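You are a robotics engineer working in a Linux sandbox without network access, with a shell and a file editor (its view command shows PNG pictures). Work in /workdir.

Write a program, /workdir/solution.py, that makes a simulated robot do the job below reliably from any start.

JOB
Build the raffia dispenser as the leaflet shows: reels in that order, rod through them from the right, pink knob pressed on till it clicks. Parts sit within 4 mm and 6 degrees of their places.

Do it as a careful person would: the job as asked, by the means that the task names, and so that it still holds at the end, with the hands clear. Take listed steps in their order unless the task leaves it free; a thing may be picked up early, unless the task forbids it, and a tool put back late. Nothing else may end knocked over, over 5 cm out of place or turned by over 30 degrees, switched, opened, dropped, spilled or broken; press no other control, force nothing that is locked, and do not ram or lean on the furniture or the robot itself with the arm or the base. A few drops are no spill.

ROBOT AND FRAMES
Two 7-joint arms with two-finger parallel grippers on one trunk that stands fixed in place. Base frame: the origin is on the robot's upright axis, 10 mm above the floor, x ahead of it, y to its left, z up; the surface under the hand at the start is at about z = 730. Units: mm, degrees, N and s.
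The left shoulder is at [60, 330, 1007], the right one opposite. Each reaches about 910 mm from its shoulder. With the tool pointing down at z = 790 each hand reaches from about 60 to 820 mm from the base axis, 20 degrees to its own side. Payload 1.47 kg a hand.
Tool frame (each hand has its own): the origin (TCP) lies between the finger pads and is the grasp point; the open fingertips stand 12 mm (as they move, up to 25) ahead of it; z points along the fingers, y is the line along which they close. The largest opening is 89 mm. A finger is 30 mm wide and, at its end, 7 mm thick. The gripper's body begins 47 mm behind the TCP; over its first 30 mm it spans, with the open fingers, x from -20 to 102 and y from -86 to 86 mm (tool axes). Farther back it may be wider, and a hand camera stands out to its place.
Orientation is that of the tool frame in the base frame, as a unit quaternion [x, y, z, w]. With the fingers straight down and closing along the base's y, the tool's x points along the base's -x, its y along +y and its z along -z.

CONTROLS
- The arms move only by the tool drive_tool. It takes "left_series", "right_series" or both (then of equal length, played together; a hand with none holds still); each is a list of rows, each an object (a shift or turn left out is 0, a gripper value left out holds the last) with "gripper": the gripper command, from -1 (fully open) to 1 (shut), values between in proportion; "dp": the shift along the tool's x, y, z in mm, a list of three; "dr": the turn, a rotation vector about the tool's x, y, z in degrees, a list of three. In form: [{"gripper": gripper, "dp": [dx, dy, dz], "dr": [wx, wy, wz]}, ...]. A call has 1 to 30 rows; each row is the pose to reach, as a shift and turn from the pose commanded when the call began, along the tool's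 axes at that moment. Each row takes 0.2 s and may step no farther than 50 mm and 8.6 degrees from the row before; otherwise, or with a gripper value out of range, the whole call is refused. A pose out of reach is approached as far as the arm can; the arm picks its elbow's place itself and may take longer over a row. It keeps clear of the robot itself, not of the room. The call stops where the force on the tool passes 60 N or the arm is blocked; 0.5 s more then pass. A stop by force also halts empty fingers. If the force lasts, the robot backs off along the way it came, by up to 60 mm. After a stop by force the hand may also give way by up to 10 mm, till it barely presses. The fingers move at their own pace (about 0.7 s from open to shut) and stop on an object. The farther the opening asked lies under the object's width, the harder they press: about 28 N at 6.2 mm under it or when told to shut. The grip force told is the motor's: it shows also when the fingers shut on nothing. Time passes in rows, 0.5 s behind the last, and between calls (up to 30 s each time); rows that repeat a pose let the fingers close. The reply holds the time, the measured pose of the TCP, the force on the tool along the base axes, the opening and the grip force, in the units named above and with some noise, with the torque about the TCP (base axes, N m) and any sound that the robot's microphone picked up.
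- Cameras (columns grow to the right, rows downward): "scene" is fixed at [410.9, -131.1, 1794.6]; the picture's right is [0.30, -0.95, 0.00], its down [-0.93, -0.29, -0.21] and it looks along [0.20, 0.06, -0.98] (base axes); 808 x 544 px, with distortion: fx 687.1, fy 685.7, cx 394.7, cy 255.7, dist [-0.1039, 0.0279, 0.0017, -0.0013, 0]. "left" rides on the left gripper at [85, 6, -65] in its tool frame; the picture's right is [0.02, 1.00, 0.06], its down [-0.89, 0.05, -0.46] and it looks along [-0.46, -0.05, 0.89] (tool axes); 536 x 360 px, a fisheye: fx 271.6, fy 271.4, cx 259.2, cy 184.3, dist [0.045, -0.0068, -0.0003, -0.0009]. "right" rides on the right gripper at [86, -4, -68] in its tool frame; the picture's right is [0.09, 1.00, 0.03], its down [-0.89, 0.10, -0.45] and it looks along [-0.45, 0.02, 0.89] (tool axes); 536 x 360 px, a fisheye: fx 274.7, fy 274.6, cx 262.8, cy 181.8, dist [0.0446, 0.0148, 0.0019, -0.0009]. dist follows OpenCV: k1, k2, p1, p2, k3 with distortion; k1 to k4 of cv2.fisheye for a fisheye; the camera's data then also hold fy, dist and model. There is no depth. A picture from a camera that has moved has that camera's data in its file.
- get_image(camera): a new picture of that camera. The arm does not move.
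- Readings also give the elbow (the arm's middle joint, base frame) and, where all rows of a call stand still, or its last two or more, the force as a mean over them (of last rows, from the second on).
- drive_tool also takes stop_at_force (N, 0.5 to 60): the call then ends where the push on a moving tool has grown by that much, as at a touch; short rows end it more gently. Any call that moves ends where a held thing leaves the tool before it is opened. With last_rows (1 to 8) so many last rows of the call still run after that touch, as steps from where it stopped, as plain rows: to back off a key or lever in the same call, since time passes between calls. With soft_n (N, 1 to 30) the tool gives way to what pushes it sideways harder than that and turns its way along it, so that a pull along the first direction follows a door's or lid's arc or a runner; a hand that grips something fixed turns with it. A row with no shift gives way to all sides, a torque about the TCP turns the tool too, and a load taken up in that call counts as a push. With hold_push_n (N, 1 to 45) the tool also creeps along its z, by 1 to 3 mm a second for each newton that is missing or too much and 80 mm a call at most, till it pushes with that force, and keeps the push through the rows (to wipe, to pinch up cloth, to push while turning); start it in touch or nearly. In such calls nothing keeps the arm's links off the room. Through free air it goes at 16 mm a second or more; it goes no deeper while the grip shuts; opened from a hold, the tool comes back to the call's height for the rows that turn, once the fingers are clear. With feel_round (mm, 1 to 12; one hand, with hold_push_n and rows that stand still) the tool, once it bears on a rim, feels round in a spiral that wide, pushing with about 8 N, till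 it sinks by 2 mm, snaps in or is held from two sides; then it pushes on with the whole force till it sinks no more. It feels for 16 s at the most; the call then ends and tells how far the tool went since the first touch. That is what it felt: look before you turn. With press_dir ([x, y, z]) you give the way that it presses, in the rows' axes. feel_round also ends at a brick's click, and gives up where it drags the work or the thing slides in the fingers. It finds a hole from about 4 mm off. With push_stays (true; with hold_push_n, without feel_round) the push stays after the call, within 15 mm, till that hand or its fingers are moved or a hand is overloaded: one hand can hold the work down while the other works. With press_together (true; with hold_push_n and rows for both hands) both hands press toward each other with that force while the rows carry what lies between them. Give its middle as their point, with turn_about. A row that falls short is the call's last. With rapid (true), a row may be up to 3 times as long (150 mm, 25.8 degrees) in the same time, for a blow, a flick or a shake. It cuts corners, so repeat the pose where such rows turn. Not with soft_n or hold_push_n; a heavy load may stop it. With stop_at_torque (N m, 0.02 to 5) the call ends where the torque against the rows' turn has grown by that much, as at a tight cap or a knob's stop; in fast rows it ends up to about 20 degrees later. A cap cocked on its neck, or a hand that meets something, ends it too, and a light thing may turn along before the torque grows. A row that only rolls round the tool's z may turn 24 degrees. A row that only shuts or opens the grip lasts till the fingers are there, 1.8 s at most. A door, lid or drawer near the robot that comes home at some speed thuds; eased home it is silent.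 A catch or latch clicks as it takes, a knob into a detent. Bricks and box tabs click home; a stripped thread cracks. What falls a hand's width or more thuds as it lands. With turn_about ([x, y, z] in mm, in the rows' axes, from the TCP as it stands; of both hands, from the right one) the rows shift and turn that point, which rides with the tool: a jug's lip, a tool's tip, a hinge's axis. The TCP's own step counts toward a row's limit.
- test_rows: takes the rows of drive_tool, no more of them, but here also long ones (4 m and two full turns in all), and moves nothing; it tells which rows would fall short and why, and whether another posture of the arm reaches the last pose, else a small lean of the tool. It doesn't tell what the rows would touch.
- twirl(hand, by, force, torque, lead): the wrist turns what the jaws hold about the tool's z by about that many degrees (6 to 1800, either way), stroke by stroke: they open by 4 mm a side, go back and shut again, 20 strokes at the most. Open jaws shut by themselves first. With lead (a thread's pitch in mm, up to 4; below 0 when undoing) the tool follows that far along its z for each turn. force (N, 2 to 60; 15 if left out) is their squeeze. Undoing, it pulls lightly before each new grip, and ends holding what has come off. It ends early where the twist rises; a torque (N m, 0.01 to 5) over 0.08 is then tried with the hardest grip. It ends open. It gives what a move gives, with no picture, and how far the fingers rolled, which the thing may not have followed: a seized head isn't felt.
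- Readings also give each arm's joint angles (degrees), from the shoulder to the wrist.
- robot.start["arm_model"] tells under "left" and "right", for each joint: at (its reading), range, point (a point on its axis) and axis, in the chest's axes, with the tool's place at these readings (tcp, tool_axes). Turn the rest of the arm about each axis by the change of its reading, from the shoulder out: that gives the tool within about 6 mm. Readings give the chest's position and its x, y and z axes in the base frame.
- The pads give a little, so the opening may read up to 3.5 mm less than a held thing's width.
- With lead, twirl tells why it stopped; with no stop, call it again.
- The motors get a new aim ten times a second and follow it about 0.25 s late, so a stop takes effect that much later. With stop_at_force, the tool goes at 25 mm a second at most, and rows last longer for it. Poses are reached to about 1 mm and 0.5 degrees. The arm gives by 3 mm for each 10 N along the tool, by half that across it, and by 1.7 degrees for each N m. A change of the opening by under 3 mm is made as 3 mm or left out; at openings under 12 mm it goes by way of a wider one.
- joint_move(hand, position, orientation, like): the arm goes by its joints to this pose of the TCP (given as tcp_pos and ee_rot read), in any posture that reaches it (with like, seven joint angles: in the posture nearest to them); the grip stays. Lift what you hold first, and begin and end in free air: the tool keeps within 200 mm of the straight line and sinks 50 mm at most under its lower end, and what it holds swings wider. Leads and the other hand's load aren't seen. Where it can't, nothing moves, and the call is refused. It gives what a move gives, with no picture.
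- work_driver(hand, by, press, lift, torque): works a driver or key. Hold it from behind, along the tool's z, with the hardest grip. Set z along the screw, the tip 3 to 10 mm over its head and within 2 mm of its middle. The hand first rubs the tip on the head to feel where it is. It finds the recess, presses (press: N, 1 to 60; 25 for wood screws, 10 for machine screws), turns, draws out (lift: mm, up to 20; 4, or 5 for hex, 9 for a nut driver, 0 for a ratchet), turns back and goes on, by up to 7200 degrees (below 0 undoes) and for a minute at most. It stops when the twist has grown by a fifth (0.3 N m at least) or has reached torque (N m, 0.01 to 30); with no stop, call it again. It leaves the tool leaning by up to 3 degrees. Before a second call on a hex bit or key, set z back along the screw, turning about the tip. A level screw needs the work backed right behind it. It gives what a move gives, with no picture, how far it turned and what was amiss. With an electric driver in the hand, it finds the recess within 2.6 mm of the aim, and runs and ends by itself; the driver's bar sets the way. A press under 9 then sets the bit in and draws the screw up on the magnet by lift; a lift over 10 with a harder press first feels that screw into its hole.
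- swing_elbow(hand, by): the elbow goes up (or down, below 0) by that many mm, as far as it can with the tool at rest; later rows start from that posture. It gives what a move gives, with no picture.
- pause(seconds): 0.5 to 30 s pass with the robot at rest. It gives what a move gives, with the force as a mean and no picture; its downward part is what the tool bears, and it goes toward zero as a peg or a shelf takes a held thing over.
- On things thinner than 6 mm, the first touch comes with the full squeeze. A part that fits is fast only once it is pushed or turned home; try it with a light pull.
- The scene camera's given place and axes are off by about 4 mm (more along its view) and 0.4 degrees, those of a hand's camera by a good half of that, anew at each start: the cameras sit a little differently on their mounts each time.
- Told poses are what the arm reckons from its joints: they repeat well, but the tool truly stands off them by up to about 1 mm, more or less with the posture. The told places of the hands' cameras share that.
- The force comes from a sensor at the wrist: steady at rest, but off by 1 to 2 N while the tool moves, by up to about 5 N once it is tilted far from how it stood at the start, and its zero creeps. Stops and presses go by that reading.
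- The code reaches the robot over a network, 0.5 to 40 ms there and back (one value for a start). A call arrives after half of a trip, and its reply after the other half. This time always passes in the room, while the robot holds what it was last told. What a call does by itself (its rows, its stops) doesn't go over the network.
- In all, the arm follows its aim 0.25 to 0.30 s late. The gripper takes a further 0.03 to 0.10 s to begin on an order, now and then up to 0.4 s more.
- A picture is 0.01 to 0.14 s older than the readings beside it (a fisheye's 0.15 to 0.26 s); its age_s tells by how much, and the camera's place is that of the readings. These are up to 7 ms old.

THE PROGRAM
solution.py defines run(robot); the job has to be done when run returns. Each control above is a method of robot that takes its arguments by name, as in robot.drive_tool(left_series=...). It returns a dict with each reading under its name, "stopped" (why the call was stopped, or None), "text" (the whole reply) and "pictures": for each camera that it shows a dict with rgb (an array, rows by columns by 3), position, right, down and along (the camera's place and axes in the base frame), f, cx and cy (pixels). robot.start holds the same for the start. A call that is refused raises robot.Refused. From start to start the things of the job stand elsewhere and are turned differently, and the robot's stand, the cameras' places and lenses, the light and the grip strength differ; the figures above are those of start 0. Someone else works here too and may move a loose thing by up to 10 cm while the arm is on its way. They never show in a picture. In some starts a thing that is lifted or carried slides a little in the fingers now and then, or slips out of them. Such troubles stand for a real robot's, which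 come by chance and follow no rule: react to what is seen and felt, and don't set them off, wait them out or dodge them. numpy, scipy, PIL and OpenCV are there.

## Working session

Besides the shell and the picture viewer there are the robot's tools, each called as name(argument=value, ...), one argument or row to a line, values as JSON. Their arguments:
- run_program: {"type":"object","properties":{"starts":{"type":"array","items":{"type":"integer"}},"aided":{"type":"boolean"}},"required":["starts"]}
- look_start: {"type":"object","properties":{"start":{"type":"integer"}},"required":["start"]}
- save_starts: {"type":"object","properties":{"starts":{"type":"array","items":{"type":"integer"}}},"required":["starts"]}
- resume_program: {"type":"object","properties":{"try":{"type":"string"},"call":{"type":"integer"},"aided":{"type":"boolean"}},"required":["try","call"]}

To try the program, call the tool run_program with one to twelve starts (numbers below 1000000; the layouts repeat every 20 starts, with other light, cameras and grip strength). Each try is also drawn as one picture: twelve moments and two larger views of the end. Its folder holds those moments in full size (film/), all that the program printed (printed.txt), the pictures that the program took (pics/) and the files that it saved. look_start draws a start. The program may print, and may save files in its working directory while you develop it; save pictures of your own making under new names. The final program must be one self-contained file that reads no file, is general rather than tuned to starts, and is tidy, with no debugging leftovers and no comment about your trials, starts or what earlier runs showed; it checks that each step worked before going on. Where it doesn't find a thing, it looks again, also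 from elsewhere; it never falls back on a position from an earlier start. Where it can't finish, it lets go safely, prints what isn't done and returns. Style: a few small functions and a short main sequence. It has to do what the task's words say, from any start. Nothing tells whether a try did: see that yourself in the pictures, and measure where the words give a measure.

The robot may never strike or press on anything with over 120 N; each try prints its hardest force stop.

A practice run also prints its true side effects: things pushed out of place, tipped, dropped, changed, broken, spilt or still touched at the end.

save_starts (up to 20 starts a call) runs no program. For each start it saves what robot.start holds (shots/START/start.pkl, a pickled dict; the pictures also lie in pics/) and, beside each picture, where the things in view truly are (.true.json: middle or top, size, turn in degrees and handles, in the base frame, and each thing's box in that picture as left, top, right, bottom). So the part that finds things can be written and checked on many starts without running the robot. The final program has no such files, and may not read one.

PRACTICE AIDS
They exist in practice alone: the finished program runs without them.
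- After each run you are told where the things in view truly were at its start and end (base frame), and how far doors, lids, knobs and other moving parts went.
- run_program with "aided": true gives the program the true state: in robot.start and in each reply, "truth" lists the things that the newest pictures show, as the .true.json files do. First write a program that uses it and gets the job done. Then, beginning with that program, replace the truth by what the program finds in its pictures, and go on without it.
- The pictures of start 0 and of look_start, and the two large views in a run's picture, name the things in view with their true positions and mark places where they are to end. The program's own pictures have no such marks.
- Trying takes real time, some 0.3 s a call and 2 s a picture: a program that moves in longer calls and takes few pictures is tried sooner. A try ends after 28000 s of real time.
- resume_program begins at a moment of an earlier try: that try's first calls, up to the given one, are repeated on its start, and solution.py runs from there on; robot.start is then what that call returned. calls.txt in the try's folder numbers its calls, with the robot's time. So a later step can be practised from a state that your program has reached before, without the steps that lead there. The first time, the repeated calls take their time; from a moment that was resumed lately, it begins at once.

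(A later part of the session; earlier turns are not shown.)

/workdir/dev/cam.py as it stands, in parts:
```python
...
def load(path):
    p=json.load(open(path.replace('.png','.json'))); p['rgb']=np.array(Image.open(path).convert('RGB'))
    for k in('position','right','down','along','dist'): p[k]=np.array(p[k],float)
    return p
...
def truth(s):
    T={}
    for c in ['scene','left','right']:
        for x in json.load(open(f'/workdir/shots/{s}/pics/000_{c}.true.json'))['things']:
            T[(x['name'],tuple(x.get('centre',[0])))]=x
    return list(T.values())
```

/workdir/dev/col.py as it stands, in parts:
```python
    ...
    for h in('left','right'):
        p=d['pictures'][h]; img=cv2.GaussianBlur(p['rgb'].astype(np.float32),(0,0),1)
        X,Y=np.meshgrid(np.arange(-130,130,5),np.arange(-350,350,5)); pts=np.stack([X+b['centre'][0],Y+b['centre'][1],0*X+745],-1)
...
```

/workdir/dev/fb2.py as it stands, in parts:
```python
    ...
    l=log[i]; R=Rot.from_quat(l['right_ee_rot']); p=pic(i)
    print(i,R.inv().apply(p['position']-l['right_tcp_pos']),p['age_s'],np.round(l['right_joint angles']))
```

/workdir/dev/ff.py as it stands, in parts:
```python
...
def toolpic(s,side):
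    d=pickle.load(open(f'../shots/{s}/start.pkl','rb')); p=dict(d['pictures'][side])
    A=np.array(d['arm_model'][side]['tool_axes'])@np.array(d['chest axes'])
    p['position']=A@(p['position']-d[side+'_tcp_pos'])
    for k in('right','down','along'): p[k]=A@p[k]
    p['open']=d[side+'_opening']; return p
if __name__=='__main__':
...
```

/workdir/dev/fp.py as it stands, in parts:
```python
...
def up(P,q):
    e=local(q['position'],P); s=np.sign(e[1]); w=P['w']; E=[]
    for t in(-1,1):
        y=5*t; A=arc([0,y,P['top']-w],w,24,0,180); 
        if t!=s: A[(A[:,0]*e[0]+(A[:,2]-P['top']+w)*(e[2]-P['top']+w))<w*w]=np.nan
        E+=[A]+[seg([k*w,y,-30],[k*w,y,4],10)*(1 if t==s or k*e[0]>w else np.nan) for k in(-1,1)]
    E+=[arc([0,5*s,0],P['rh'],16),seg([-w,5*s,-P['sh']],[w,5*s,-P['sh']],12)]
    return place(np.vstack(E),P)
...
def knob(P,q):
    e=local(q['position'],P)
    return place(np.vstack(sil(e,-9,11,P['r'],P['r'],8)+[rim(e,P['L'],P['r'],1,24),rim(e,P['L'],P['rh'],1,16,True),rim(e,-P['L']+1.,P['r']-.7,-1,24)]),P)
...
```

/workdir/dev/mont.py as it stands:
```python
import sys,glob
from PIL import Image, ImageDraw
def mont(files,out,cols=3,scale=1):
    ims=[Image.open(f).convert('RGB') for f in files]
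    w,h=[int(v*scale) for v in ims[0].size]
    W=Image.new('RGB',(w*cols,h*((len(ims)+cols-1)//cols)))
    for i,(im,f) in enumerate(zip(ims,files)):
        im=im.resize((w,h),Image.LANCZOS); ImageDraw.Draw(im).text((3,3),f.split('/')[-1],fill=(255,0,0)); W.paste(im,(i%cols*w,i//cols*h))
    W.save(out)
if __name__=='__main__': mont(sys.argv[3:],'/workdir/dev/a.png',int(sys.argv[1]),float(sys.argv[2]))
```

View /workdir/dev/a.png

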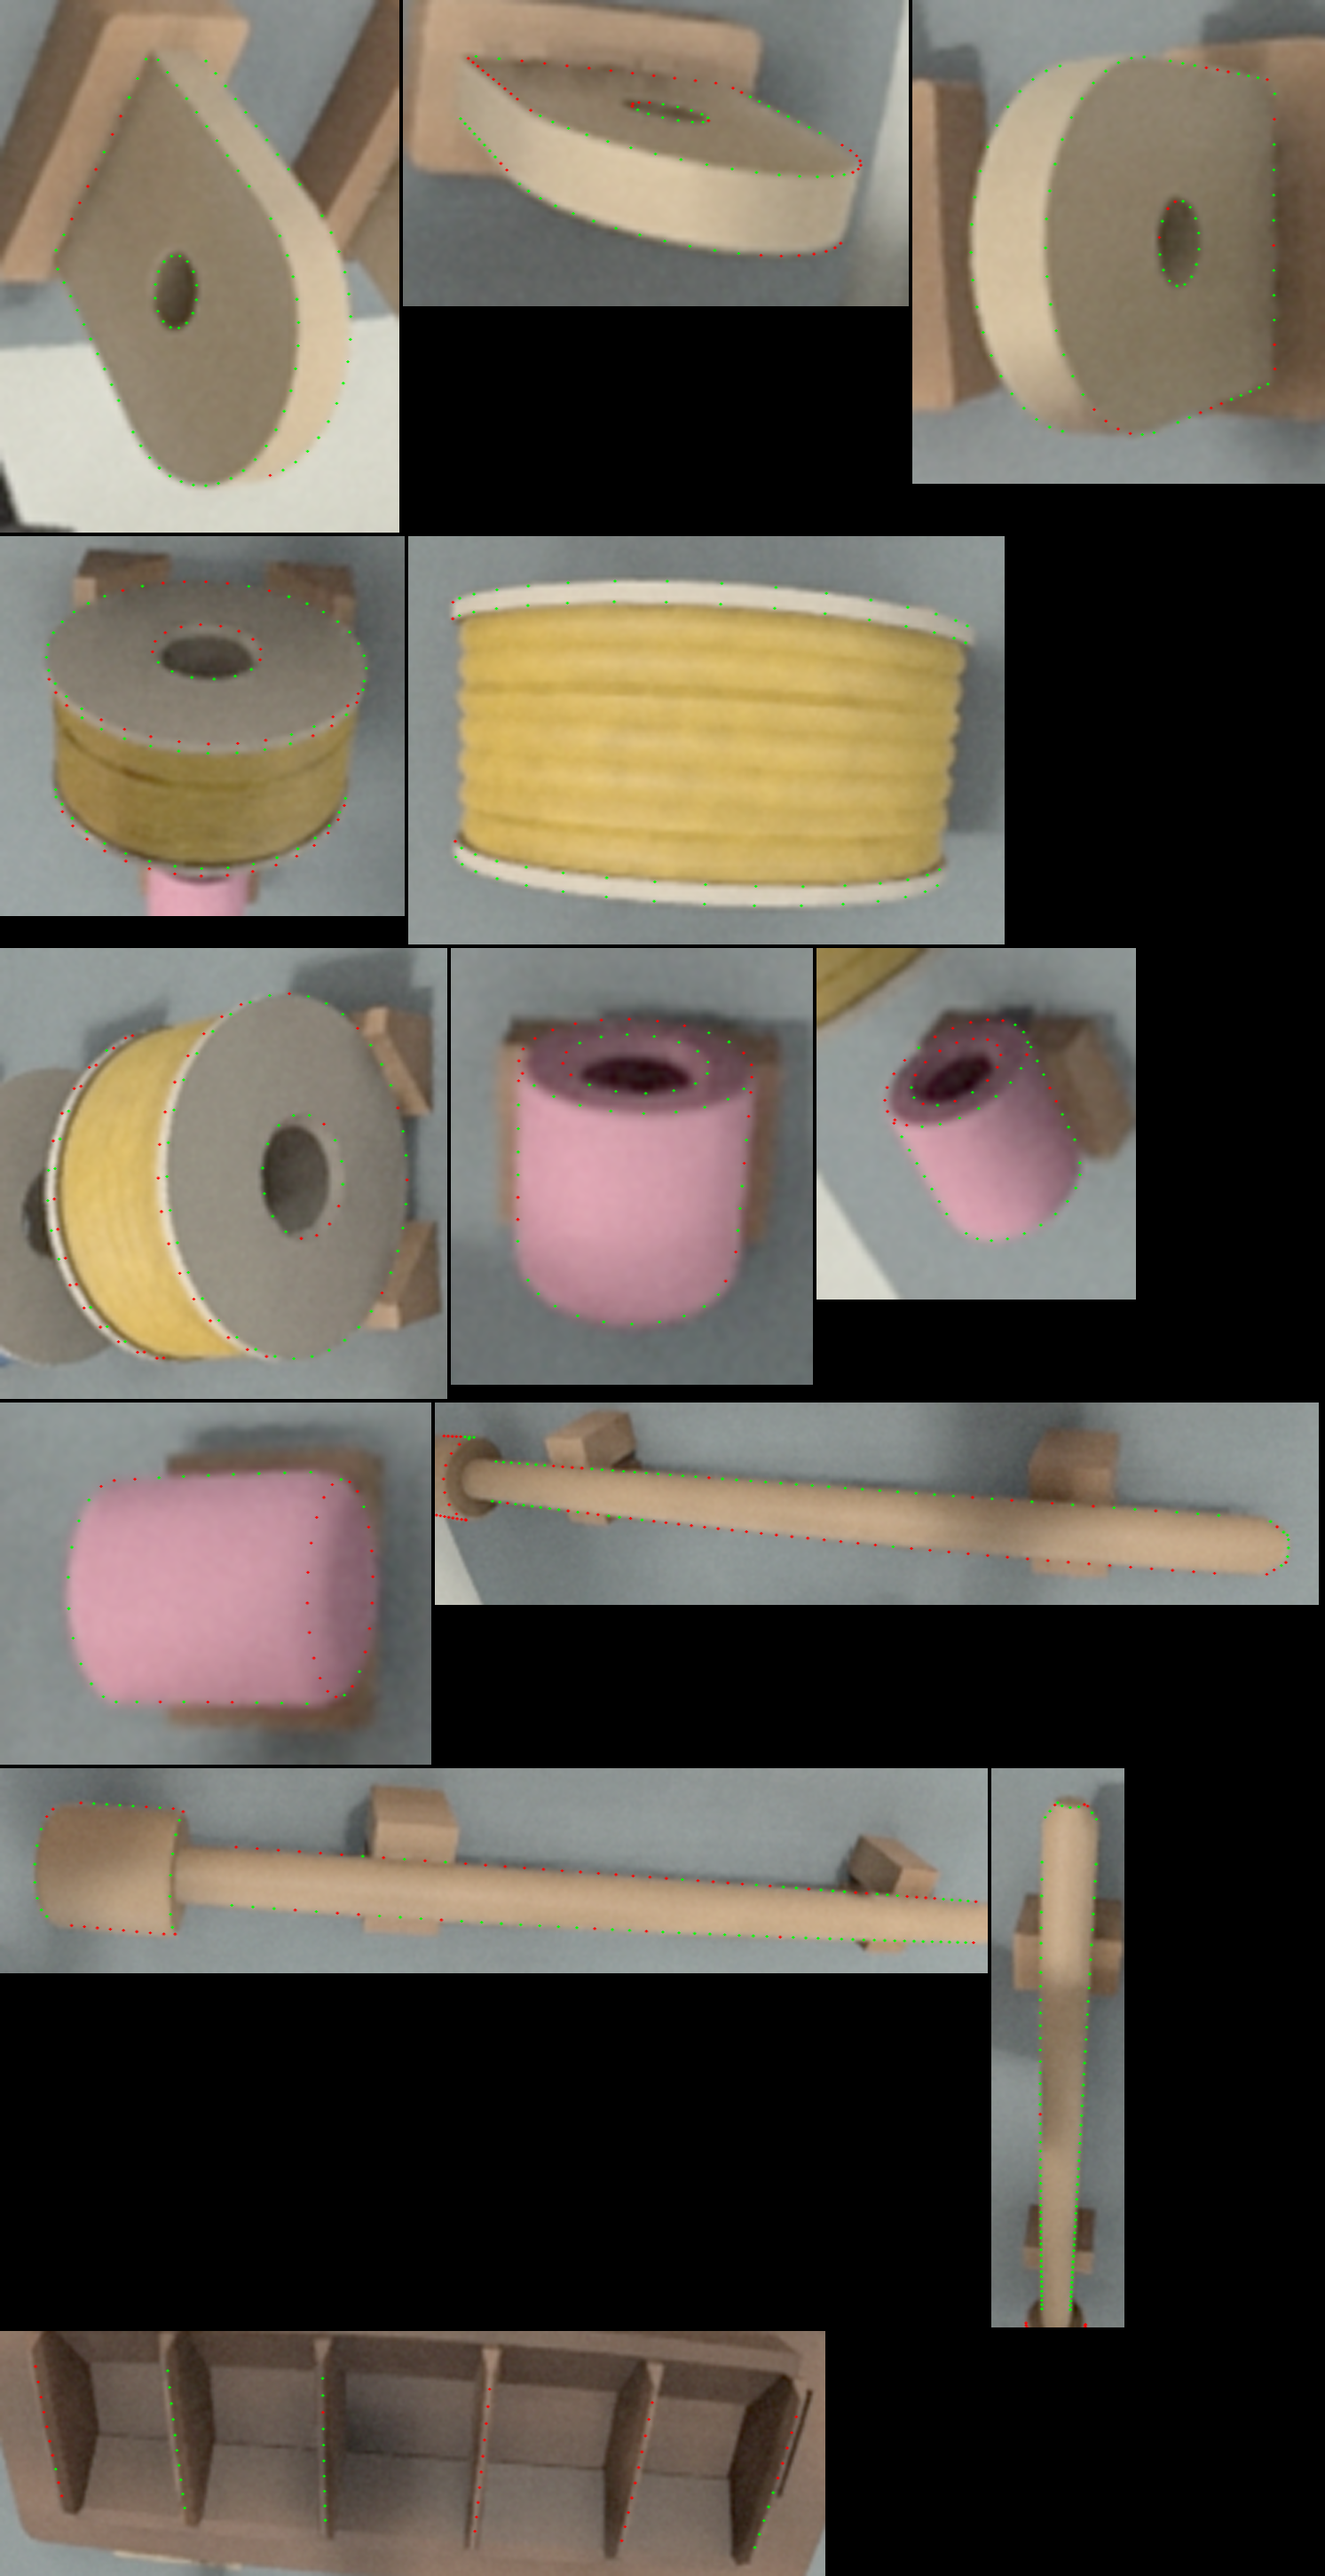

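```bash
cd /workdir
cat > dev/sol.py <<'E'
"""Builds the raffia dispenser: uprights, reels in the leaflet's order, rod, knob."""
import cv2
import numpy as np
from numpy.linalg import inv, norm
from scipy.spatial.transform import Rotation

X, Y, Z = np.eye(3)
SLOT_Y, BAY_PITCH, AXIS_HEIGHT, PLATE_THICKNESS = 86.1, 30.3, 31.5, 15.4


class Failure(Exception):
    pass


def shift(x=0.0, y=0.0, z=0.0):
    pose = np.eye(4)
    pose[:3, 3] = x, y, z
    return pose


def turn(degrees):
    pose = np.eye(4)
    pose[:3, :3] = Rotation.from_rotvec(degrees, degrees=True).as_matrix()
    return pose


def angles(pose):
    return Rotation.from_matrix(pose[:3, :3]).as_rotvec(degrees=True)


def at(pose):
    return pose[:3, 3]


def apply(pose, points):
    return np.asarray(points) @ pose[:3, :3].T + at(pose)


def unit(vectors):
    return vectors / (norm(vectors, axis=-1, keepdims=True) + 1e-12)


def grid(reach, step, *axes):
    steps = np.arange(-reach, reach + step / 2, step)
    return np.stack(np.meshgrid(*[steps] * len(axes)), -1).reshape(-1, len(axes)) @ np.array(axes)


# ---- outlines

def line(start, end, count):
    start, way = np.array(start, float), np.subtract(end, start)
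    return np.c_[start + np.outer(np.arange(count) + 0.5, way) / count, np.tile(unit(way), (count, 1))]


def circle(y, radius, count):
    angle = (np.arange(count) + 0.5) * 2 * np.pi / count
    cos, sin = np.cos(angle), np.sin(angle)
    return np.c_[radius * cos, np.full(count, y), radius * sin, -sin, np.zeros(count), cos]


def rim(eye, y, radius, count, face=0):
    edges = circle(y, radius, count)
    if face * (eye[1] - y) > 0.1 * norm(eye):
        return edges
    return edges[edges[:, [0, 2]] @ eye[[0, 2]] > radius ** 2]


def flanks(eye, start, end, radius, count):
    spread = np.arccos(min(radius / np.hypot(eye[0], eye[2]), 1))
    sides = np.arctan2(eye[2], eye[0]) + np.array([-spread, spread])
    return [line((x, start, z), (x, end, z), count) for x, z in radius * np.c_[np.cos(sides), np.sin(sides)]]


def finger_outline(eye):
    edges = []
    for side, tip, back, outer in (-1, 11.45, -14.9, 51.8), (1, 10.35, -13.3, 52.5):
        pad = side * 44.4
        edges += [line((-12, pad, tip), (10, pad, tip), 12), line((back, pad, -16), (back, pad, 8), 12),
                  line((15, side * 47.6, 11.15), (15, side * 50.6, 11.15), 4),
                  line((15, side * outer, -3), (15, side * outer, 9), 8)]
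    return edges


def base_outline(eye):
    edges = []
    for side in -1, 1:
        edges += [line((side * 45, -101, 0), (side * 45, 101, 0), 36),
                  line((-39, side * 107.5, 0), (39, side * 107.5, 0), 20)]
        if side * eye[0] > 75:
            edges.append(line((side * 45, -101, -PLATE_THICKNESS), (side * 45, 101, -PLATE_THICKNESS), 16))
    return edges


def bare_base_outline(eye):
    edges = base_outline(eye)
    for side in -1, 1:
        if side * eye[0] > 42:
            edges += [line((side * x, -76, z), (side * x, 76, z), 16) for x, z in ((25.9, 0), (26.1, 14.2), (22.1, 14.3))]
        if side * eye[1] > 70:
            middle = side * SLOT_Y
            edges += [line((-13, y, 0), (13, y, 0), 10) for y in (middle - 5.3, middle + 5.3)]
            edges += [line((x, middle - 4, 0), (x, middle + 4, 0), 4) for x in (-14.3, 14.3)]
    return edges


def upright_outline(eye):
    edges, crown = [], np.array([0, 0, 7.4, 0, 0, 0])
    for side in -1, 1:
        y, facing = side * 5, side * eye[1] - 5 > 0.1 * norm(eye)
        arch = rim(eye - crown[:3], y, 23.7, 40, side)
        edges.append(arch[arch[:, 2] > 0] + crown)
        edges += [line((x, y, -30), (x, y, 6), 10) for x in (-23.7, 23.7) if facing or eye[0] / x > 1]
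        if facing:
            edges += [circle(y, 5.65, 14), line((-23, y, -AXIS_HEIGHT), (23, y, -AXIS_HEIGHT), 8)]
        if side * eye[0] > 24:
            edges.append(line((side * 23.7, -4, -AXIS_HEIGHT), (side * 23.7, 4, -AXIS_HEIGHT), 4))
    return edges + [flank + crown for flank in flanks(eye - crown[:3], -4, 4, 23.7, 4) if flank[0, 2] > 0]


def reel_outline(eye):
    return [rim(eye, side * 13.05, 26.85, 48, side) for side in (-1, 1)] + flanks(eye, -10, 10, 25.3, 8)


def rod_outline(eye):
    return (flanks(eye, -82, 104, 5, 50) + flanks(eye, -108, -89, 10.8, 6)
            + [rim(eye, -87.2, 10.8, 24, 1), rim(eye, -110.3, 9.8, 16, -1), rim(eye, 110.3, 2.5, 8, 1)])


def knob_outline(eye):
    edges = flanks(eye, -9, 11, 10.9, 8) + [rim(eye, 11.75, 10.9, 24, 1), rim(eye, -10.75, 10.2, 24, -1)]
    if eye[1] - 12 > 0.3 * norm(eye):
        edges.append(circle(10.7, 5.2, 12))
    return edges


# ---- seeing

def camera_pose(picture):
    pose = shift(*picture["position"])
    pose[:3, :3] = Rotation.from_matrix(np.array([picture[k] for k in ("right", "down", "along")]).T).as_matrix()
    return pose


def fingertip(opening):
    return np.sqrt(55 ** 2 - (opening / 2 - 9) ** 2) - 30.3


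class View:
    def __init__(self, picture, camera, tool, opening):
        self.camera, self.tool, self.opening = camera, tool, opening
        self.focal = np.array([picture["f"], picture["fy"]])
        self.centre = np.array([picture["cx"], picture["cy"]])
        self.distortion = np.array(picture["dist"], float)
        self.rgb = np.asarray(picture["rgb"], np.float32)
        smooth = cv2.GaussianBlur(np.log(self.rgb + 30), (0, 0), 1.3)
        self.slopes = np.gradient(smooth, axis=1), np.gradient(smooth, axis=0)

    def pixels(self, points):
        local = apply(inv(self.camera), points)
        angle = np.arctan2(norm(local[..., :2], axis=-1), local[..., 2])
        bent = angle * np.polyval(np.r_[self.distortion[::-1], 1], angle ** 2)
        return unit(local[..., :2]) * bent[..., None] * self.focal + self.centre

    def ground(self, pixels, height):
        bent = ((np.reshape(pixels, (-1, 1, 2)) - self.centre) / self.focal)
        flat = cv2.fisheye.undistortPoints(bent, np.eye(3), self.distortion)[:, 0]
        rays = np.c_[flat, np.ones(len(flat))] @ self.camera[:3, :3].T
        return at(self.camera) + rays * (height - at(self.camera)[2]) / np.minimum(rays[:, 2:], -1e-3)

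    def shows(self, points):
        pixels = self.pixels(points)
        clear = ((pixels > 5) & (pixels < np.array(self.rgb.shape[1::-1]) - 6)).all(-1)
        clear &= norm((pixels - self.centre) / self.focal, axis=-1) < 1.03
        eye = apply(inv(self.tool), at(self.camera))
        ways = apply(inv(self.tool), points) - eye + 1e-9
        pad, tip = self.opening / 2, fingertip(self.opening)
        for side in -1, 1:
            for box in ([(-15, side * pad, -99), (15, side * (pad + 9), tip)],
                        [(-18, side * max(pad - 4, 0), -99), (18, side * 90, tip - 38)]):
                cuts = (np.array(box) - eye) / ways[..., None, :]
                clear &= cuts.min(-2).max(-1) > np.minimum(cuts.max(-2).min(-1), 1)
        return clear


def sample(image, pixels, method=cv2.INTER_LINEAR):
    return cv2.remap(image, pixels.astype(np.float32), None, method, borderMode=cv2.BORDER_REPLICATE)


def trace(view, outline, pose, scale):
    edges = np.vstack(outline(apply(inv(pose), at(view.camera)) / scale))
    if outline is not finger_outline:
        edges = edges[view.shows(apply(pose, edges[:, :3] * scale))]
    points = edges[:, :3] * scale
    along = unit(view.pixels(apply(pose, points + 0.1 * edges[:, 3:])) - view.pixels(apply(pose, points)))
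    return points, along @ [[0, 1], [-1, 0]]


def search(view, outline, poses, shifts, scale):
    found = []
    for pose in poses:
        points, across = trace(view, outline, pose, scale)
        if len(points) < 12:
            continue
        pixels = view.pixels(apply(pose, points) + shifts[:, None])
        slope = sum(sample(view.slopes[i], pixels) * across[:, i, None] for i in (0, 1))
        scores = np.tanh(norm(slope, axis=-1) / 0.08).sum(1) / (len(points) + 10)
        found.append((scores.max(), shift(*shifts[scores.argmax()]) @ pose))
    return sorted(found, key=lambda entry: -entry[0])


def nearest_edges(view, pixels, across, span):
    steps = np.arange(-span - 1, span + 1.1, 0.5)
    lines = pixels[:, None] + across[:, None] * steps[:, None]
    along = (across @ [[0, 1], [-1, 0]])[:, None]
    profile = np.mean([sample(view.rgb, lines + k * along, cv2.INTER_CUBIC) for k in range(-2, 3)], 0)
    slope = norm(profile[:, 3:] - profile[:, :-3], axis=2) / 1.5
    best = slope.argmax(1)
    inner = np.clip(best, 1, slope.shape[1] - 2)
    before, peak, after = (slope[np.arange(len(best)), inner + k] for k in (-1, 0, 1))
    offset = steps[inner] + 0.75 + 0.25 * (before - after) / (before - 2 * peak + after - 1e-6)
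    return np.where((best == inner) & (peak > 2.5), offset, np.nan)


def refine(views, outline, pose, scale, freedom, spans=(4, 3, 2, 2)):
    """freedom: expected error along and about the part's axes (mm, degrees) and in size (per cent)."""
    freedom = np.r_[freedom, np.zeros(7 - len(freedom))]
    total, support = np.zeros(7), 0.0
    for span in spans:
        rates, offsets = [], []
        for view in views:
            points, across = trace(view, outline, pose, scale)
            if len(points) < 12:
                continue
            pixels = view.pixels(apply(pose, points))
            motions = [X, Y, Z] + [np.cross(np.radians(axis), points) for axis in (X, Y, Z)] + [points / 100]
            rates.append(np.transpose([((view.pixels(apply(pose, points + 0.1 * motion)) - pixels) * across).sum(1) * 10
                                       for motion in motions]))
            offsets.append(nearest_edges(view, pixels, across, span))
        if not rates:
            return pose, scale, 0.0
        offsets = np.concatenate(offsets)
        found = np.isfinite(offsets)
        rates, offsets, step = np.vstack(rates)[found] * freedom, offsets[found], np.zeros(7)
        for width in np.geomspace(span, span / 5, 8):
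            weighted = rates.T / (1 + ((offsets - rates @ step) / width) ** 2)
            step = np.linalg.solve(weighted @ rates + np.eye(7), weighted @ offsets - total)
        support = (abs(offsets - rates @ step) < 0.9).sum() / len(found)
        total, step = total + step, step * freedom
        pose, scale = pose @ shift(*step[:3]) @ turn(step[3:6]), scale * (1 + step[6] / 100)
    return pose, scale, support


def tints(view, reference):
    """Hue (degrees) and strength of each pixel's colour against a reference colour."""
    red, green, blue = np.moveaxis(np.log((cv2.GaussianBlur(view.rgb, (0, 0), 1) + 5) / (reference + 5)), 2, 0)
    colour = red - (green + blue) / 2 + 0.866j * (green - blue)
    return np.angle(colour, deg=True), abs(colour)


def patches(view, reference, colour, least=25):
    hue, strength = tints(view, reference)
    low, high, weakest = colour
    mask = ((hue - low) % 360 < high - low) & (strength > weakest) & (view.rgb.max(2) > 25)
    count, labels, stats, _ = cv2.connectedComponentsWithStats(mask.astype(np.uint8))
    return [np.argwhere(labels == i)[:, ::-1] for i in range(1, count) if stats[i, cv2.CC_STAT_AREA] >= least]


COLOURS = {"red": (-10, 16, 0.7), "yellow": (43, 65, 0.7), "green": (80, 140, 0.3), "blue": (190, 240, 0.3),
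           "purple": (-90, -48, 0.3), "pink": (-40, -3, 0.25), "wood": (22, 46, 0.37), "brown": (5, 42, 0.25)}


def spot_base(view):
    """Rough pose of the base: a brown patch of its size."""
    table = grid(150, 10, X, 2 * Y) + (at(view.tool)[0] + 50, at(view.tool)[1], 750)
    colours = sample(view.rgb, view.pixels(table[view.shows(table)])[None])[0]
    blueness = (colours[:, 2] + 5) / (colours[:, 0] + 5)
    board = np.median(colours[blueness >= np.percentile(blueness, 75)], 0)
    found = []
    for patch in patches(view, board, COLOURS["brown"], 800):
        (x, y), sides, angle = cv2.minAreaRect(view.ground(patch, 762)[:, :2].astype(np.float32))
        if 180 < max(sides) < 260 and 70 < min(sides) < 135:
            yaw = (angle + (0 if sides[0] > sides[1] else 90)) % 180 - 90
            poses = [shift(x, y, z) @ turn((yaw + off) * Z) for off in range(-6, 7, 2) for z in range(738, 790, 8)]
            found += search(view, bare_base_outline, poses, grid(21, 1.5, X, Y), 0.965)[:1]
    if found:
        pose, _, support = refine([view], bare_base_outline, max(found, key=lambda entry: entry[0])[1], 0.965, (9, 9, 9, 0, 0, 3))
        if support > 0.5:
            return pose


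# ---- moving

DOWN = turn(180 * Y)


def facing(yaw, lean=0.0, side=0.0):
    return turn(side * X) @ turn(-lean * Y) @ turn(yaw * Z) @ DOWN


class Hand:
    def __init__(self, robot, side):
        self.robot, self.side = robot, side
        self.note(robot.start)
        self.aim = self.pose
        self.mount = inv(self.pose) @ camera_pose(robot.start["pictures"][side])
        self.true_mount = self.mount
        self.shoulder = np.add(robot.start["chest position"], robot.start["arm_model"][side]["point"][0])

    def note(self, reply):
        self.pose = shift(*reply[self.side + "_tcp_pos"])
        self.pose[:3, :3] = Rotation.from_quat(reply[self.side + "_ee_rot"]).as_matrix()
        self.opening = reply[self.side + "_opening"]
        self.force = np.array(reply[self.side + "_force"])
        self.joints = reply[self.side + "_joint angles"]
        return reply

    def view(self, picture):
        tool = camera_pose(picture) @ inv(self.mount)
        return View(picture, tool @ self.true_mount, tool, self.opening)

    def look(self):
        return self.view(self.robot.get_image(camera=self.side)["pictures"][self.side])

    def calibrate(self, view):
        guess = search(view, finger_outline, [view.tool], grid(9, 1, X, Y, Z), 1)[0][1]
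        seen, _, support = refine([view], finger_outline, guess, 1, (3, 3, 3), (3, 2, 2))
        if support > 0.75:
            self.true_mount = inv(seen) @ view.camera
            view.camera = view.tool @ self.true_mount
        return support > 0.75

    def stretch(self, pose):
        way = apply(inv(pose), self.shoulder) + 247 * Z
        return np.hypot(norm(way[:2]) - 76, way[2])

    def rows(self, goal, step, rest):
        way = inv(self.aim) @ goal
        count = min(int(max(norm(at(way)) / step, norm(angles(way)) / 8)) + 1, 30 - rest)
        return [{"dp": (at(way) * part).tolist(), "dr": (angles(way) * part).tolist()}
                for part in np.minimum(np.arange(1, count + rest + 1) / count, 1)]

    def drive(self, goal, step=40, rest=0, opening=None, **options):
        rows = self.rows(goal, step, rest)
        if opening is not None:
            rows[0]["gripper"] = 1 - 2 * opening / 89
        reply = self.note(self.robot.drive_tool(**{self.side + "_series": rows}, **options))
        self.aim = self.pose if "measured one" in reply["text"] else goal
        return reply

    def move(self, goal, step=40, rest=0, opening=None):
        reply = self.drive(goal, step, rest, opening)
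        if reply["stopped"] or norm(at(self.pose) - at(goal)) > 4:
            raise Failure("the %s hand did not get where it should: %s" % (self.side, reply["stopped"]))

    def grip(self, opening):
        self.drive(self.aim, opening=opening)

    def unfold(self, goal):
        first, second, third, *rest = self.joints
        like = [first - 180, -second, third + 180, *rest] if second < 0 else self.joints
        self.note(self.robot.joint_move(hand=self.side, position=at(goal).tolist(),
                                        orientation=Rotation.from_matrix(goal[:3, :3]).as_quat().tolist(), like=like))
        self.aim = goal
E
cat > dev/wrap.py <<'E'
import numpy as np, pickle, time
np.set_printoptions(precision=2,suppress=True,linewidth=200)
KNOWN=('clock','left_','right_','chest','left joints','right joints','taken')
class Log:
    def __init__(s,robot):
        s._r=robot; s.start=robot.start; s.Refused=robot.Refused; s.n=0; s.log=[('start',{},robot.start)]; s.last=robot.start
    def __getattr__(s,name):
        f=getattr(s._r,name)
        def g(**k):
            try: r=f(**k)
            except s.Refused as e:
                print('  REFUSED',name,e); s.log.append((name,k,str(e))); raise
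            s.n+=1; s.log.append((name,k,r)); s.last=r
            if name=='get_image': print(f'  #{s.n} pic {k["camera"]}'); return r
            hs=[h for h in('left','right') if h+'_series' in k or k.get('hand')==h or name=='pause']
            ex=' | '.join(l for l in r['text'].split('\n') if not l.startswith(KNOWN))
            print(f'  #{s.n} {name[:5]} t{r.get("clock")}',*[f"{h[0]} {r[h+'_tcp_pos']} F{r[h+'_force']} o{r[h+'_opening']} g{r[h+'_gripper_force']} j{[round(v) for v in r[h+'_joint angles']]}".replace(', ',',') for h in hs if h+'_force' in r],ex)
            return r
        return g
    def save(s): pickle.dump(s.log,open('log.pkl','wb'))
E
cd dev; cat > t1.py <<'E'
from sol import *; import pickle,time,types; from cam import truth
np.set_printoptions(precision=1,suppress=True,linewidth=200)
for s in range(20):
    d=pickle.load(open(f'../shots/{s}/start.pkl','rb')); b=[x for x in truth(s) if 'base' in x['name']][0]
    out=[]
    for side in('right','left'):
        h=Hand(types.SimpleNamespace(start=d),side); v=h.view(d['pictures'][side]); t=time.time()
        ok=h.calibrate(v); p=spot_base(v)
        out+=[ok,at(h.true_mount)-at(h.mount),None if p is None else np.r_[at(p)-b['centre'],angles(p)[2]-b['yaw']-90],round(time.time()-t,1)]
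    print(s,*out)
E
python3 t1.py
```

```text
0 True [-2.6  1.6  3. ] [ 4.5 -1.  -9.  -0.1] 1.9 True [-0.5 -0.9 -1.6] [ 11.8 -12.8 -13.8  -0. ] 1.0
1 True [ 1.5  2.7 -1.6] [ 12.9   8.6 -26.8  -0.2] 1.0 True [ 2.2  1.6 -9. ] [-7.8  5.1  1.7 -0.1] 1.1
2 True [-1.2  0.5 -5.5] [-0.8  0.2 -4.3 -0.4] 1.7 True [ 2.9  1.4 -1.4] [-6.2 16.7  4.2 -0.7] 2.1
3 True [ 0.4 -1.3  4.4] [-2.   0.1 -1.8  0.4] 1.0 True [ 2.5 -0.4 -0.8] [ 0.1  2.  -5.1  0.1] 1.2
4 True [-0.1 -1.8  1.8] [  3.7   0.4 -14.1  -0. ] 1.0 True [ 0.5 -0.8  2.5] [  0.8  -4.1 -16.   -0.2] 1.4
5 True [ 0.2 -1.5 -2. ] [ 14.  -13.1 -28.8  -0.1] 2.2 True [ 0.7 -0.9  1.9] [-5.6  4.3  2.4 -0.4] 1.3
6 True [-2.4  0.  -0.7] [-2.7 -1.1 -1.9  0.5] 2.5 True [0.3 3.1 1.4] None 1.2
7 True [-1.2 -1.6  1.5] [-2.  -0.2 -3.4  0.3] 1.0 True [ 1.8 -0.2 -0.8] [-4.8 15.   5.3 -0.5] 1.2
8 True [ 0.1 -1.9 -0.2] [  7.9   0.  -15.5   0.3] 1.0 True [0.8 1.3 0.1] [ 1.4  2.6 -6.4  0.3] 1.2
9 True [-0.4  1.2 -2.2] [  8.9   9.  -23.    0.1] 1.0 True [-1.2  2.7  1.7] None 1.2
10 True [-4.2 -0.4  5.4] [  3.5  -3.7 -14.9   0.2] 1.2 True [-1.4 -0.1  0.6] [ -0.2   1.2 -11.4  -0.2] 2.1
11 True [-0.2 -0.2  4.4] [-2.5 -2.6  0.1  0.4] 2.0 True [-0.3  2.9 -0.5] [-1.5  3.6  1.3 -0.1] 0.8
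12 True [ 2.1 -0.2 -2.9] [-2.9  2.  -1.9 -0.1] 1.0 True [ 0.7 -0.6 -0.7] [  6.7   1.5 -14.9  -0.1] 1.2
13 True [-1.4 -1.4 -3.7] [-5.8  1.5  7.3 -0.3] 1.0 True [0.6 1.7 0.2] [-3.7 15.3  7.1 -0.6] 0.8
14 True [-1.6 -1.6  3.3] [ 0.3 -0.6 -5.4  0.6] 1.0 True [-0.3  1.5 -1.5] [-4.9 12.3  7.9  0.4] 1.2
15 True [-1.3  1.4  0.3] [  3.6   0.7 -15.4   0.5] 1.0 True [ 2.3 -0.4 -1.3] [ 3.7 -0.3 -8.2  0.4] 1.1
16 True [ 1.4 -3.  -2.4] [ 1.7 -1.3  6.3 -0.1] 0.5 True [ 2.7  1.  -0.3] [-4.1 12.   6.5 -0.2] 0.8
17 True [-0.5 -1.1 -2. ] [ 19.8 -12.9 -37.1   0.2] 1.0 True [-2.6 -1.9  0.9] [-22.3  27.4  12.6  -0.9] 1.2
18 True [-2.5 -2.9  3.5] [-2.6  0.9  2.5  0.2] 1.9 True [ 0.6 -0.1  1.9] [-6.6 19.4  8.8 -0.1] 1.2
19 True [-0.8 -1.9  1.6] [ 16.6   8.2 -30.4  -0.7] 1.0 True [1.2 3.1 1.3] [-1.4  3.1  0.1 -0.1] 1.1
```

```bash
cd /workdir/dev; python3 - <<'E'
s=open('sol.py').read()
a=s.index("            poses = [shift(x, y, z) @ turn((yaw + off)"); b=s.index("# ---- moving")
s=s[:a]+'''            poses = [shift(x, y, 762) @ turn((yaw + off) * Z) for off in range(-6, 7, 2)]
            for scale in np.arange(0.86, 1.08, 0.03):
                found += [(*hit, scale) for hit in search(view, bare_base_outline, poses, grid(21, 1.5, X, Y), scale)[:1]]
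    if found:
        _, pose, scale = max(found, key=lambda entry: entry[0])
        pose, scale, support = refine([view], bare_base_outline, pose, scale, (9, 9, 0, 0, 0, 3, 5))
        if support > 0.5:
            return pose, scale, board


'''+s[b:]
s+='''

# ---- the job

class Site:
    """The base's pose and the kit's size."""

    def __init__(self, views, sightings):
        rays = [(at(pose) - at(view.camera)) / scale for view, (pose, scale, _) in zip(views, sightings)]
        system = np.vstack([np.c_[np.eye(3), -ray] for ray in rays])
        *middle, scale = np.linalg.lstsq(system, np.concatenate([at(view.camera) for view in views]), rcond=None)[0]
        pose, _, self.board = sightings[-1]
        self.pose, self.scale, support = refine(views, bare_base_outline, shift(*middle) @ turn(angles(pose)), scale,
                                                (5, 5, 5, 0, 0, 2, 3))
        print("site", at(self.pose), angles(self.pose), self.scale, support)

    def place(self, x, y, z):
        return self.pose @ shift(*np.multiply((x, y, z), self.scale))
'''
open('sol.py','w').write(s)
E
cd ..; cat > solution.py <<'E'
import sys; sys.path.insert(0,'/workdir/dev')
from sol import *
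from wrap import Log
def run(robot):
    robot=Log(robot)
    try: main(robot)
    finally: robot.save()
def main(robot):
    R,L=Hand(robot,'right'),Hand(robot,'left')
    v0=R.view(robot.start['pictures']['right']); R.calibrate(v0); L.calibrate(L.view(robot.start['pictures']['left']))
    s0=spot_base(v0); B=s0[0]
    L.unfold(shift(320,at(B)[1]+600,1060)@facing(30))
    R.unfold(B@shift(0,0,220)@facing(0,15)); R.move(R.aim,rest=1)
    v1=R.look()
    R.move(B@shift(10,0,100)@facing(0),rest=1); v2=R.look()
    site=Site([v0,v1,v2],[s0,spot_base(v1),spot_base(v2)]); s=site.scale
    G=site.place(10,50,85)@facing(0)
    def chk(tag):
        v=R.look(); p,_,sup=refine([v],bare_base_outline,site.pose,s,(3,3,3,0,0,1)); print(tag,at(inv(site.pose)@p),angles(inv(site.pose)@p)[2].round(2),round(sup,2),'err',at(inv(G)@v.tool),angles(inv(G)@v.tool))
    for d in ((0,40,0),(0,-40,0),(40,0,0),(-40,0,0),(0,0,40)):
        R.move(shift(*d)@G); R.move(G); chk(str(d))
        if d[1]: R.note(robot.pause(seconds=1)); chk('wait')
    T=robot.start['truth']
    def tr(n): return sorted([x for x in T if n in x['name']],key=lambda x:x['centre'][1])
    def loc(h,outline,p):
        v=h.look(); p=search(v,outline,[p],grid(4,1,X,Y),s)[0][1]
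        p,_,sup=refine([v],outline,p,s,(3,3,3,0,0,2)); print(outline.__name__,at(inv(site.pose)@p)/s,angles(inv(site.pose)@p),round(sup,2)); return p
    yaw=turn(angles(site.pose))
    R.move(site.place(-20,200,200)@facing(0),rest=1); R.look()
    for u,side,off in zip(tr('upright'),(-1,1),(0,1.0)):
        p=shift(*u['centre'])@shift(0,0,6.5)@yaw
        g=shift(0,0,9*s+25)@facing(0)
        R.move(p@shift(0,-45,60)@g,rest=1,opening=45); p=loc(R,upright_outline,p)
        R.move(p@shift(0,0,40)@g); R.move(p@g,20); R.grip(0)
        R.move(p@shift(0,0,20)@g,7); R.move(p@shift(0,0,50)@g,20,rest=1); R.look()
        t=site.place(0,side*SLOT_Y+off,AXIS_HEIGHT)
        R.move(t@shift(0,0,50)@g,25); R.move(t@shift(0,0,17)@g,15,rest=1); R.look()
        R.drive(t@shift(0,0,-4)@g,2,stop_at_force=8); print('depth',at(inv(t@g)@R.pose))
        R.look(); R.grip(30); R.move(t@shift(0,0,70)@g)
    for k,c in enumerate(['red','yellow','green','blue','purple']):
        p=shift(*tr(c+' raf')[0]['centre'])@yaw; g=shift(0,-1.5,13.5)@facing(-90)
        R.move(p@shift(0,-25,100)@g,opening=75)
        R.move(p@shift(0,-25,55)@g,rest=1); p=loc(R,reel_outline,p)
        R.move(p@shift(0,0,45)@g); R.move(p@g,20); R.grip(0); R.move(p@shift(0,0,90)@g,20)
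        t=site.place(0,(2-k)*BAY_PITCH,AXIS_HEIGHT)
        R.move(t@shift(0,0,72)@g,25,rest=1); R.look(); R.move(t@shift(0,0,20)@g,15)
        R.drive(t@shift(0,0,-5)@g,3,stop_at_force=5); print('depth',at(inv(t@g)@R.pose))
        R.grip(66); R.move(t@shift(0,0,70)@g)
    R.move(site.place(0,-130,110)@facing(0),rest=1,opening=89); R.look()
    R.move(site.place(0,150,110)@facing(0),rest=1); R.look()
    R.move(site.place(0,60,120)@facing(-90),rest=1); R.look()
    p=shift(*tr('rod')[0]['centre'])@yaw; g=shift(0,-87.2*s-17,18)@facing(-90)
    R.move(p@shift(0,50,140)@g,opening=45)
    R.move(p@shift(0,50,90)@g,rest=1); p=loc(R,rod_outline,p)
    R.move(p@shift(0,0,40)@g); R.move(p@g,20); R.grip(0); R.look(); R.move(p@shift(0,0,30)@g,10,rest=1); R.look()
    t=site.place(0,-SLOT_Y-5+87.2,AXIS_HEIGHT)
    R.move(t@shift(0,-197.5*s-30,0)@g,25); R.move(t@shift(0,-197.5*s-5,0)@g,15,rest=1); R.look()
    for y in (-170,-85,0):
        r=R.drive(t@shift(0,y,0)@g,4,stop_at_force=6); print('depth',at(inv(t@g)@R.pose))
        if r['stopped']: break
    R.look()
E
```

```text
(no output)
```

run_program(
  starts=[2],
  aided=true,
)

```text
start 2: the program crashed; ended at 88 s after 70 calls; force stops 0; side effects: none; picture: runs/004_start2/film.png
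truly, at the start (base frame, mm): dispenser upright middle [526.0, 21.0, 787.0], turned -173.0 degrees; dispenser upright middle [518.0, 93.0, 787.0], turned -173.0 degrees; red raffia reel middle [357.0, 50.0, 776.0], turned -54.0 degrees; yellow raffia reel middle [371.0, -65.0, 776.0], turned -55.0 degrees; green raffia reel middle [344.0, 165.0, 776.0], turned -53.0 degrees; blue raffia reel middle [364.0, -7.0, 776.0], turned -54.0 degrees; purple raffia reel middle [351.0, 108.0, 776.0], turned -53.0 degrees; dispenser rod middle [414.0, -442.0, 766.0], turned -38.0 degrees; end knob middle [377.0, -120.0, 761.0], turned -85.0 degrees; dispenser base middle [505.0, -176.0, 765.0], turned -83.0 degrees; raffia dispenser project board middle [467.0, -180.0, 751.0], turned -83.0 degrees; raffia dispenser leaflet middle [749.0, -176.0, 871.0], turned -80.0 degrees; yellow t-shirt middle [543.0, 389.0, 773.0], its own corners (two of the hem, then the upper outer ends) [[486.0, 357.0, 739.0], [531.0, 410.0, 739.0], [649.0, 390.0, 739.0], [572.0, 353.0, 739.0]], the middle of its top edge [561.0, 369.0, 815.0], 17% lying open
truly, at the end (base frame, mm): dispenser upright middle [514.0, -258.0, 787.0], turned -173.0 degrees; dispenser upright middle [495.0, -91.0, 787.0], turned -173.0 degrees; red raffia reel middle [496.0, -112.0, 804.0], turned -83.0 degrees; yellow raffia reel middle [371.0, -65.0, 776.0], turned -173.0 degrees; green raffia reel middle [344.0, 165.0, 776.0], turned -173.0 degrees; blue raffia reel middle [364.0, -7.0, 776.0], turned -173.0 degrees; purple raffia reel middle [351.0, 108.0, 776.0], turned -173.0 degrees; dispenser rod middle [415.0, -442.0, 766.0], turned -145.0 degrees; end knob middle [377.0, -120.0, 761.0], turned -124.0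 degrees; dispenser base middle [505.0, -175.0, 765.0], turned -83.0 degrees; raffia dispenser project board middle [467.0, -180.0, 751.0], turned -83.0 degrees; raffia dispenser leaflet middle [749.0, -176.0, 871.0], turned -80.0 degrees; yellow t-shirt middle [543.0, 389.0, 773.0], its own corners (two of the hem, then the upper outer ends) [[486.0, 357.0, 739.0], [531.0, 410.0, 739.0], [649.0, 390.0, 739.0], [572.0, 353.0, 739.0]], the middle of its top edge [561.0, 369.0, 815.0], 17% lying open
0.2] o9.6 g28.3 j[-38,32,75,117,-37,60,-132] 
  #52 drive t64.2 r [493.3,-93.1,847.3] F[0.6,-0.1,-0.2] o9.6 g27.9 j[-35,35,70,119,-41,56,-130] 
  #53 pic right
  #54 drive t67.0 r [494.1,-92.7,829.1] F[-0.6,-1.2,4.6] o9.6 g27.8 j[-33,36,68,119,-43,54,-128] 
depth [-0.42  0.48 -1.61]
  #55 pic right
  #56 drive t68.7 r [494.1,-92.7,829.1] F[0.4,-0.5,0.1] o29.7 g0.1 j[-33,36,68,119,-43,54,-128] 
  #57 drive t70.4 r [494.6,-93.0,900.2] F[0.5,0.1,-0.5] o29.7 g0.1 j[-40,31,77,116,-35,62,-133] 
  #58 drive t73.5 r [360.8,24.1,892.0] F[0.5,-0.2,-0.1] o74.2 g0.0 j[-16,11,68,125,-13,52,-37] 
  #59 drive t74.7 r [360.4,23.5,846.9] F[0.6,-0.1,-0.2] o74.2 g0.0 j[-10,18,61,127,-22,46,-31] 
  #60 pic right
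reel_outline [-123.76  253.65   13.87] [ 0.    0.   -0.13] 0.62
  #61 drive t76.3 r [357.7,49.1,838.6] F[0.3,-0.1,0.2] o74.2 g0.0 j[-3,23,58,123,-26,47,-26] 
  #62 drive t77.5 r [357.8,48.8,793.5] F[0.3,-0.4,-0.1] o74.2 g0.1 j[2,28,51,124,-33,43,-21] 
  #63 drive t79.2 r [358.1,49.2,794.1] F[-1.9,0.2,0.7] o52.1 g28.1 j[2,28,51,124,-33,43,-22] 
  #64 drive t80.8 r [358.5,49.0,884.1] F[0.6,-0.1,-0.4] o52.1 g27.7 j[-9,18,64,121,-20,53,-30] 
  #65 drive t83.5 r [497.0,-120.3,882.4] F[0.3,-0.4,-0.1] o52.1 g28.0 j[-32,17,60,121,-19,52,-57] 
  #66 pic right
  #67 drive t84.9 r [496.7,-120.1,830.6] F[0.4,0.0,-0.1] o52.1 g28.0 j[-26,23,54,123,-26,46,-52] 
  #68 drive t86.1 r [496.8,-120.2,826.5] F[0.8,-0.3,0.2] o52.1 g28.0 j[-26,24,54,123,-27,46,-52] stopped in row 3 (right hand): the force on the tool changed by as much as was asked; the commanded pose now lies on the row's line, as far along as the tool got
depth [ -0.35  -0.08 -19.1 ]
  #69 drive t87.1 r [496.8,-120.2,826.5] F[0.7,-0.2,0.0] o66.0 g0.1 j[-26,24,54,123,-27,46,-52] 
  #70 drive t88.1 r [496.8,-120.1,901.0] F[0.6,-0.8,0.0] o66.0 g0.0 j[-32,14,61,120,-15,54,-60] 
Traceback (most recent call last):
  File "solution.py", line 6, in run
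    try: main(robot)
         ~~~~^^^^^^^
  File "solution.py", line 48, in main
    R.grip(66); R.move(t@shift(0,0,70)@g)
                ~~~~~~^^^^^^^^^^^^^^^^^^^
  File "/workdir/dev/sol.py", line 355, in move
    raise Failure("the %s hand did not get where it should: %s" % (self.side, reply["stopped"]))
sol.Failure: the right hand did not get where it should: None
```

```bash
cd /workdir; grep -v "pic right" runs/004_start2/printed.txt | awk 'NR<6 || !/^  #(7|8|1[0-9]|2[0-5]) /' | head -44 | cut -c1-220; python3 dev/mont.py 3 1 $(ls runs/004_start2/pics/*right.png | sed -n '2p;11,15p;18p;20,21p')
```

```text
  #1 joint t7.0 l [319.7,423.8,1059.9] F[0.0,0.1,-0.2] o88.8 g0.1 j[-138,57,144,134,-30,96,-134] 
  #2 joint t11.5 r [503.6,-175.9,982.1] F[-0.1,0.0,-0.2] o88.8 g0.0 j[-81,34,112,127,-45,60,-134] 
  #3 drive t12.5 r [503.5,-175.8,982.1] F[0.0,0.1,0.0] o88.8 g0.0 j[-81,34,112,127,-45,60,-134] 
  #5 drive t14.1 r [513.8,-174.6,861.6] F[0.6,0.2,0.4] o88.8 g0.1 j[-52,36,78,121,-42,59,-138] 
site [ 503.37 -175.83  763.82] [0.   0.   6.65] 0.954835382019351 0.7215909090909091
(0, 40, 0) [ 0.51  0.49 -1.13] 0.04 0.92 err [ 0.06 -0.23  0.15] [-0.17 -0.04  0.12]
wait [ 0.53  0.38 -0.98] 0.05 0.93 err [-0.51  0.52  0.09] [-0.16 -0.01  0.11]
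(0, -40, 0) [ 1.44 -0.44 -1.68] -0.08 0.93 err [-0.68 -0.36 -0.07] [-0.09  0.02  0.15]
wait [ 0.69  0.42 -1.06] 0.06 0.92 err [-0.29  0.26 -0.14] [-0.15 -0.02  0.09]
(40, 0, 0) [-0.37  0.29 -1.49] -0.1 0.91 err [ 0.08  0.31 -0.11] [-0.12 -0.13  0.14]
(-40, 0, 0) [ 0.34  0.29 -1.14] 0.01 0.93 err [0.54 0.02 0.16] [-0.14 -0.02  0.11]
(0, 0, 40) [ 0.57  0.39 -0.92] -0.01 0.93 err [ 0.38  0.09 -0.27] [-0.13  0.02  0.11]
  #26 drive t35.4 r [462.1,12.0,955.6] F[0.1,-0.5,-0.1] o88.8 g0.0 j[-22,32,76,103,-33,72,-123] 
  #28 drive t36.8 r [531.3,-24.1,887.5] F[0.1,-0.5,0.0] o45.2 g0.1 j[-20,42,67,99,-42,68,-127] 
upright_outline [ 46.05 200.2   30.43] [ 0.    0.   -0.12] 0.88
  #30 drive t37.8 r [525.2,19.8,866.8] F[0.0,-0.1,-0.3] o45.2 g0.1 j[-11,46,63,95,-44,67,-123] 
  #31 drive t39.1 r [524.8,19.2,826.7] F[0.0,0.1,-0.3] o45.2 g0.0 j[-9,49,60,97,-47,63,-122] 
  #32 drive t40.3 r [524.8,19.7,826.9] F[-0.2,1.9,-0.1] o9.6 g27.6 j[-10,49,60,97,-47,63,-122] 
  #33 drive t41.4 r [525.3,18.9,846.9] F[0.2,0.0,0.0] o9.6 g28.2 j[-10,47,61,96,-45,65,-123] 
  #34 drive t42.6 r [525.0,18.8,876.8] F[0.1,-0.3,-0.4] o9.6 g27.8 j[-11,45,63,95,-42,68,-124] 
  #36 drive t45.8 r [513.1,-257.6,878.2] F[0.1,-0.1,-0.5] o9.6 g28.1 j[-70,33,85,125,-40,59,-149] 
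  #37 drive t47.1 r [512.5,-257.4,844.6] F[0.4,0.1,-0.4] o9.6 g27.8 j[-65,35,79,126,-43,55,-146] 
  #39 drive t50.3 r [512.5,-257.5,826.5] F[0.4,-0.8,0.9] o9.6 g27.6 j[-63,36,76,127,-46,53,-145] stopped in row 11 (right hand): the force on the tool changed by as much as was asked; the commanded pose now lies on the r
depth [0.38 0.03 0.99]
  #41 drive t51.3 r [512.4,-257.4,826.5] F[0.5,-0.1,0.1] o29.7 g0.1 j[-63,36,76,127,-46,53,-145] 
  #42 drive t52.3 r [512.4,-257.6,900.6] F[0.6,-0.2,-0.1] o29.7 g0.1 j[-73,32,90,124,-37,61,-150] 
  #43 drive t54.8 r [523.0,49.0,889.6] F[0.3,-0.1,0.0] o44.6 g0.0 j[-4,45,61,89,-41,71,-123] 
upright_outline [ 46.53 277.02  30.43] [ 0.    0.   -0.13] 0.85
  #45 drive t55.8 r [517.2,91.8,869.4] F[0.4,-0.2,0.4] o44.6 g0.2 j[4,50,58,82,-43,71,-120] 
  #46 drive t57.0 r [516.9,92.3,829.1] F[0.4,-0.2,0.0] o44.6 g0.0 j[4,54,56,84,-47,68,-119] 
  #47 drive t58.2 r [516.7,92.2,829.1] F[0.2,0.0,-0.5] o9.6 g27.7 j[4,54,56,84,-47,67,-119] 
  #48 drive t59.3 r [517.4,91.9,849.4] F[0.1,-0.4,-0.3] o9.6 g27.8 j[4,52,57,84,-45,70,-119] 
  #49 drive t60.5 r [516.5,92.2,879.4] F[0.7,0.2,-0.3] o9.6 g28.0 j[4,50,59,82,-43,72,-120] 
  #51 drive t62.9 r [493.6,-92.8,880.4] F[0.4,-0.1,-0.2] o9.6 g28.3 j[-38,32,75,117,-37,60,-132] 
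  #52 drive t64.2 r [493.3,-93.1,847.3] F[0.6,-0.1,-0.2] o9.6 g27.9 j[-35,35,70,119,-41,56,-130] 
  #54 drive t67.0 r [494.1,-92.7,829.1] F[-0.6,-1.2,4.6] o9.6 g27.8 j[-33,36,68,119,-43,54,-128] 
depth [-0.42  0.48 -1.61]
  #56 drive t68.7 r [494.1,-92.7,829.1] F[0.4,-0.5,0.1] o29.7 g0.1 j[-33,36,68,119,-43,54,-128] 
  #57 drive t70.4 r [494.6,-93.0,900.2] F[0.5,0.1,-0.5] o29.7 g0.1 j[-40,31,77,116,-35,62,-133] 
  #58 drive t73.5 r [360.8,24.1,892.0] F[0.5,-0.2,-0.1] o74.2 g0.0 j[-16,11,68,125,-13,52,-37] 
  #59 drive t74.7 r [360.4,23.5,846.9] F[0.6,-0.1,-0.2] o74.2 g0.0 j[-10,18,61,127,-22,46,-31] 
reel_outline [-123.76  253.65   13.87] [ 0.    0.   -0.13] 0.62
  #61 drive t76.3 r [357.7,49.1,838.6] F[0.3,-0.1,0.2] o74.2 g0.0 j[-3,23,58,123,-26,47,-26] 
  #62 drive t77.5 r [357.8,48.8,793.5] F[0.3,-0.4,-0.1] o74.2 g0.1 j[2,28,51,124,-33,43,-21] 
```

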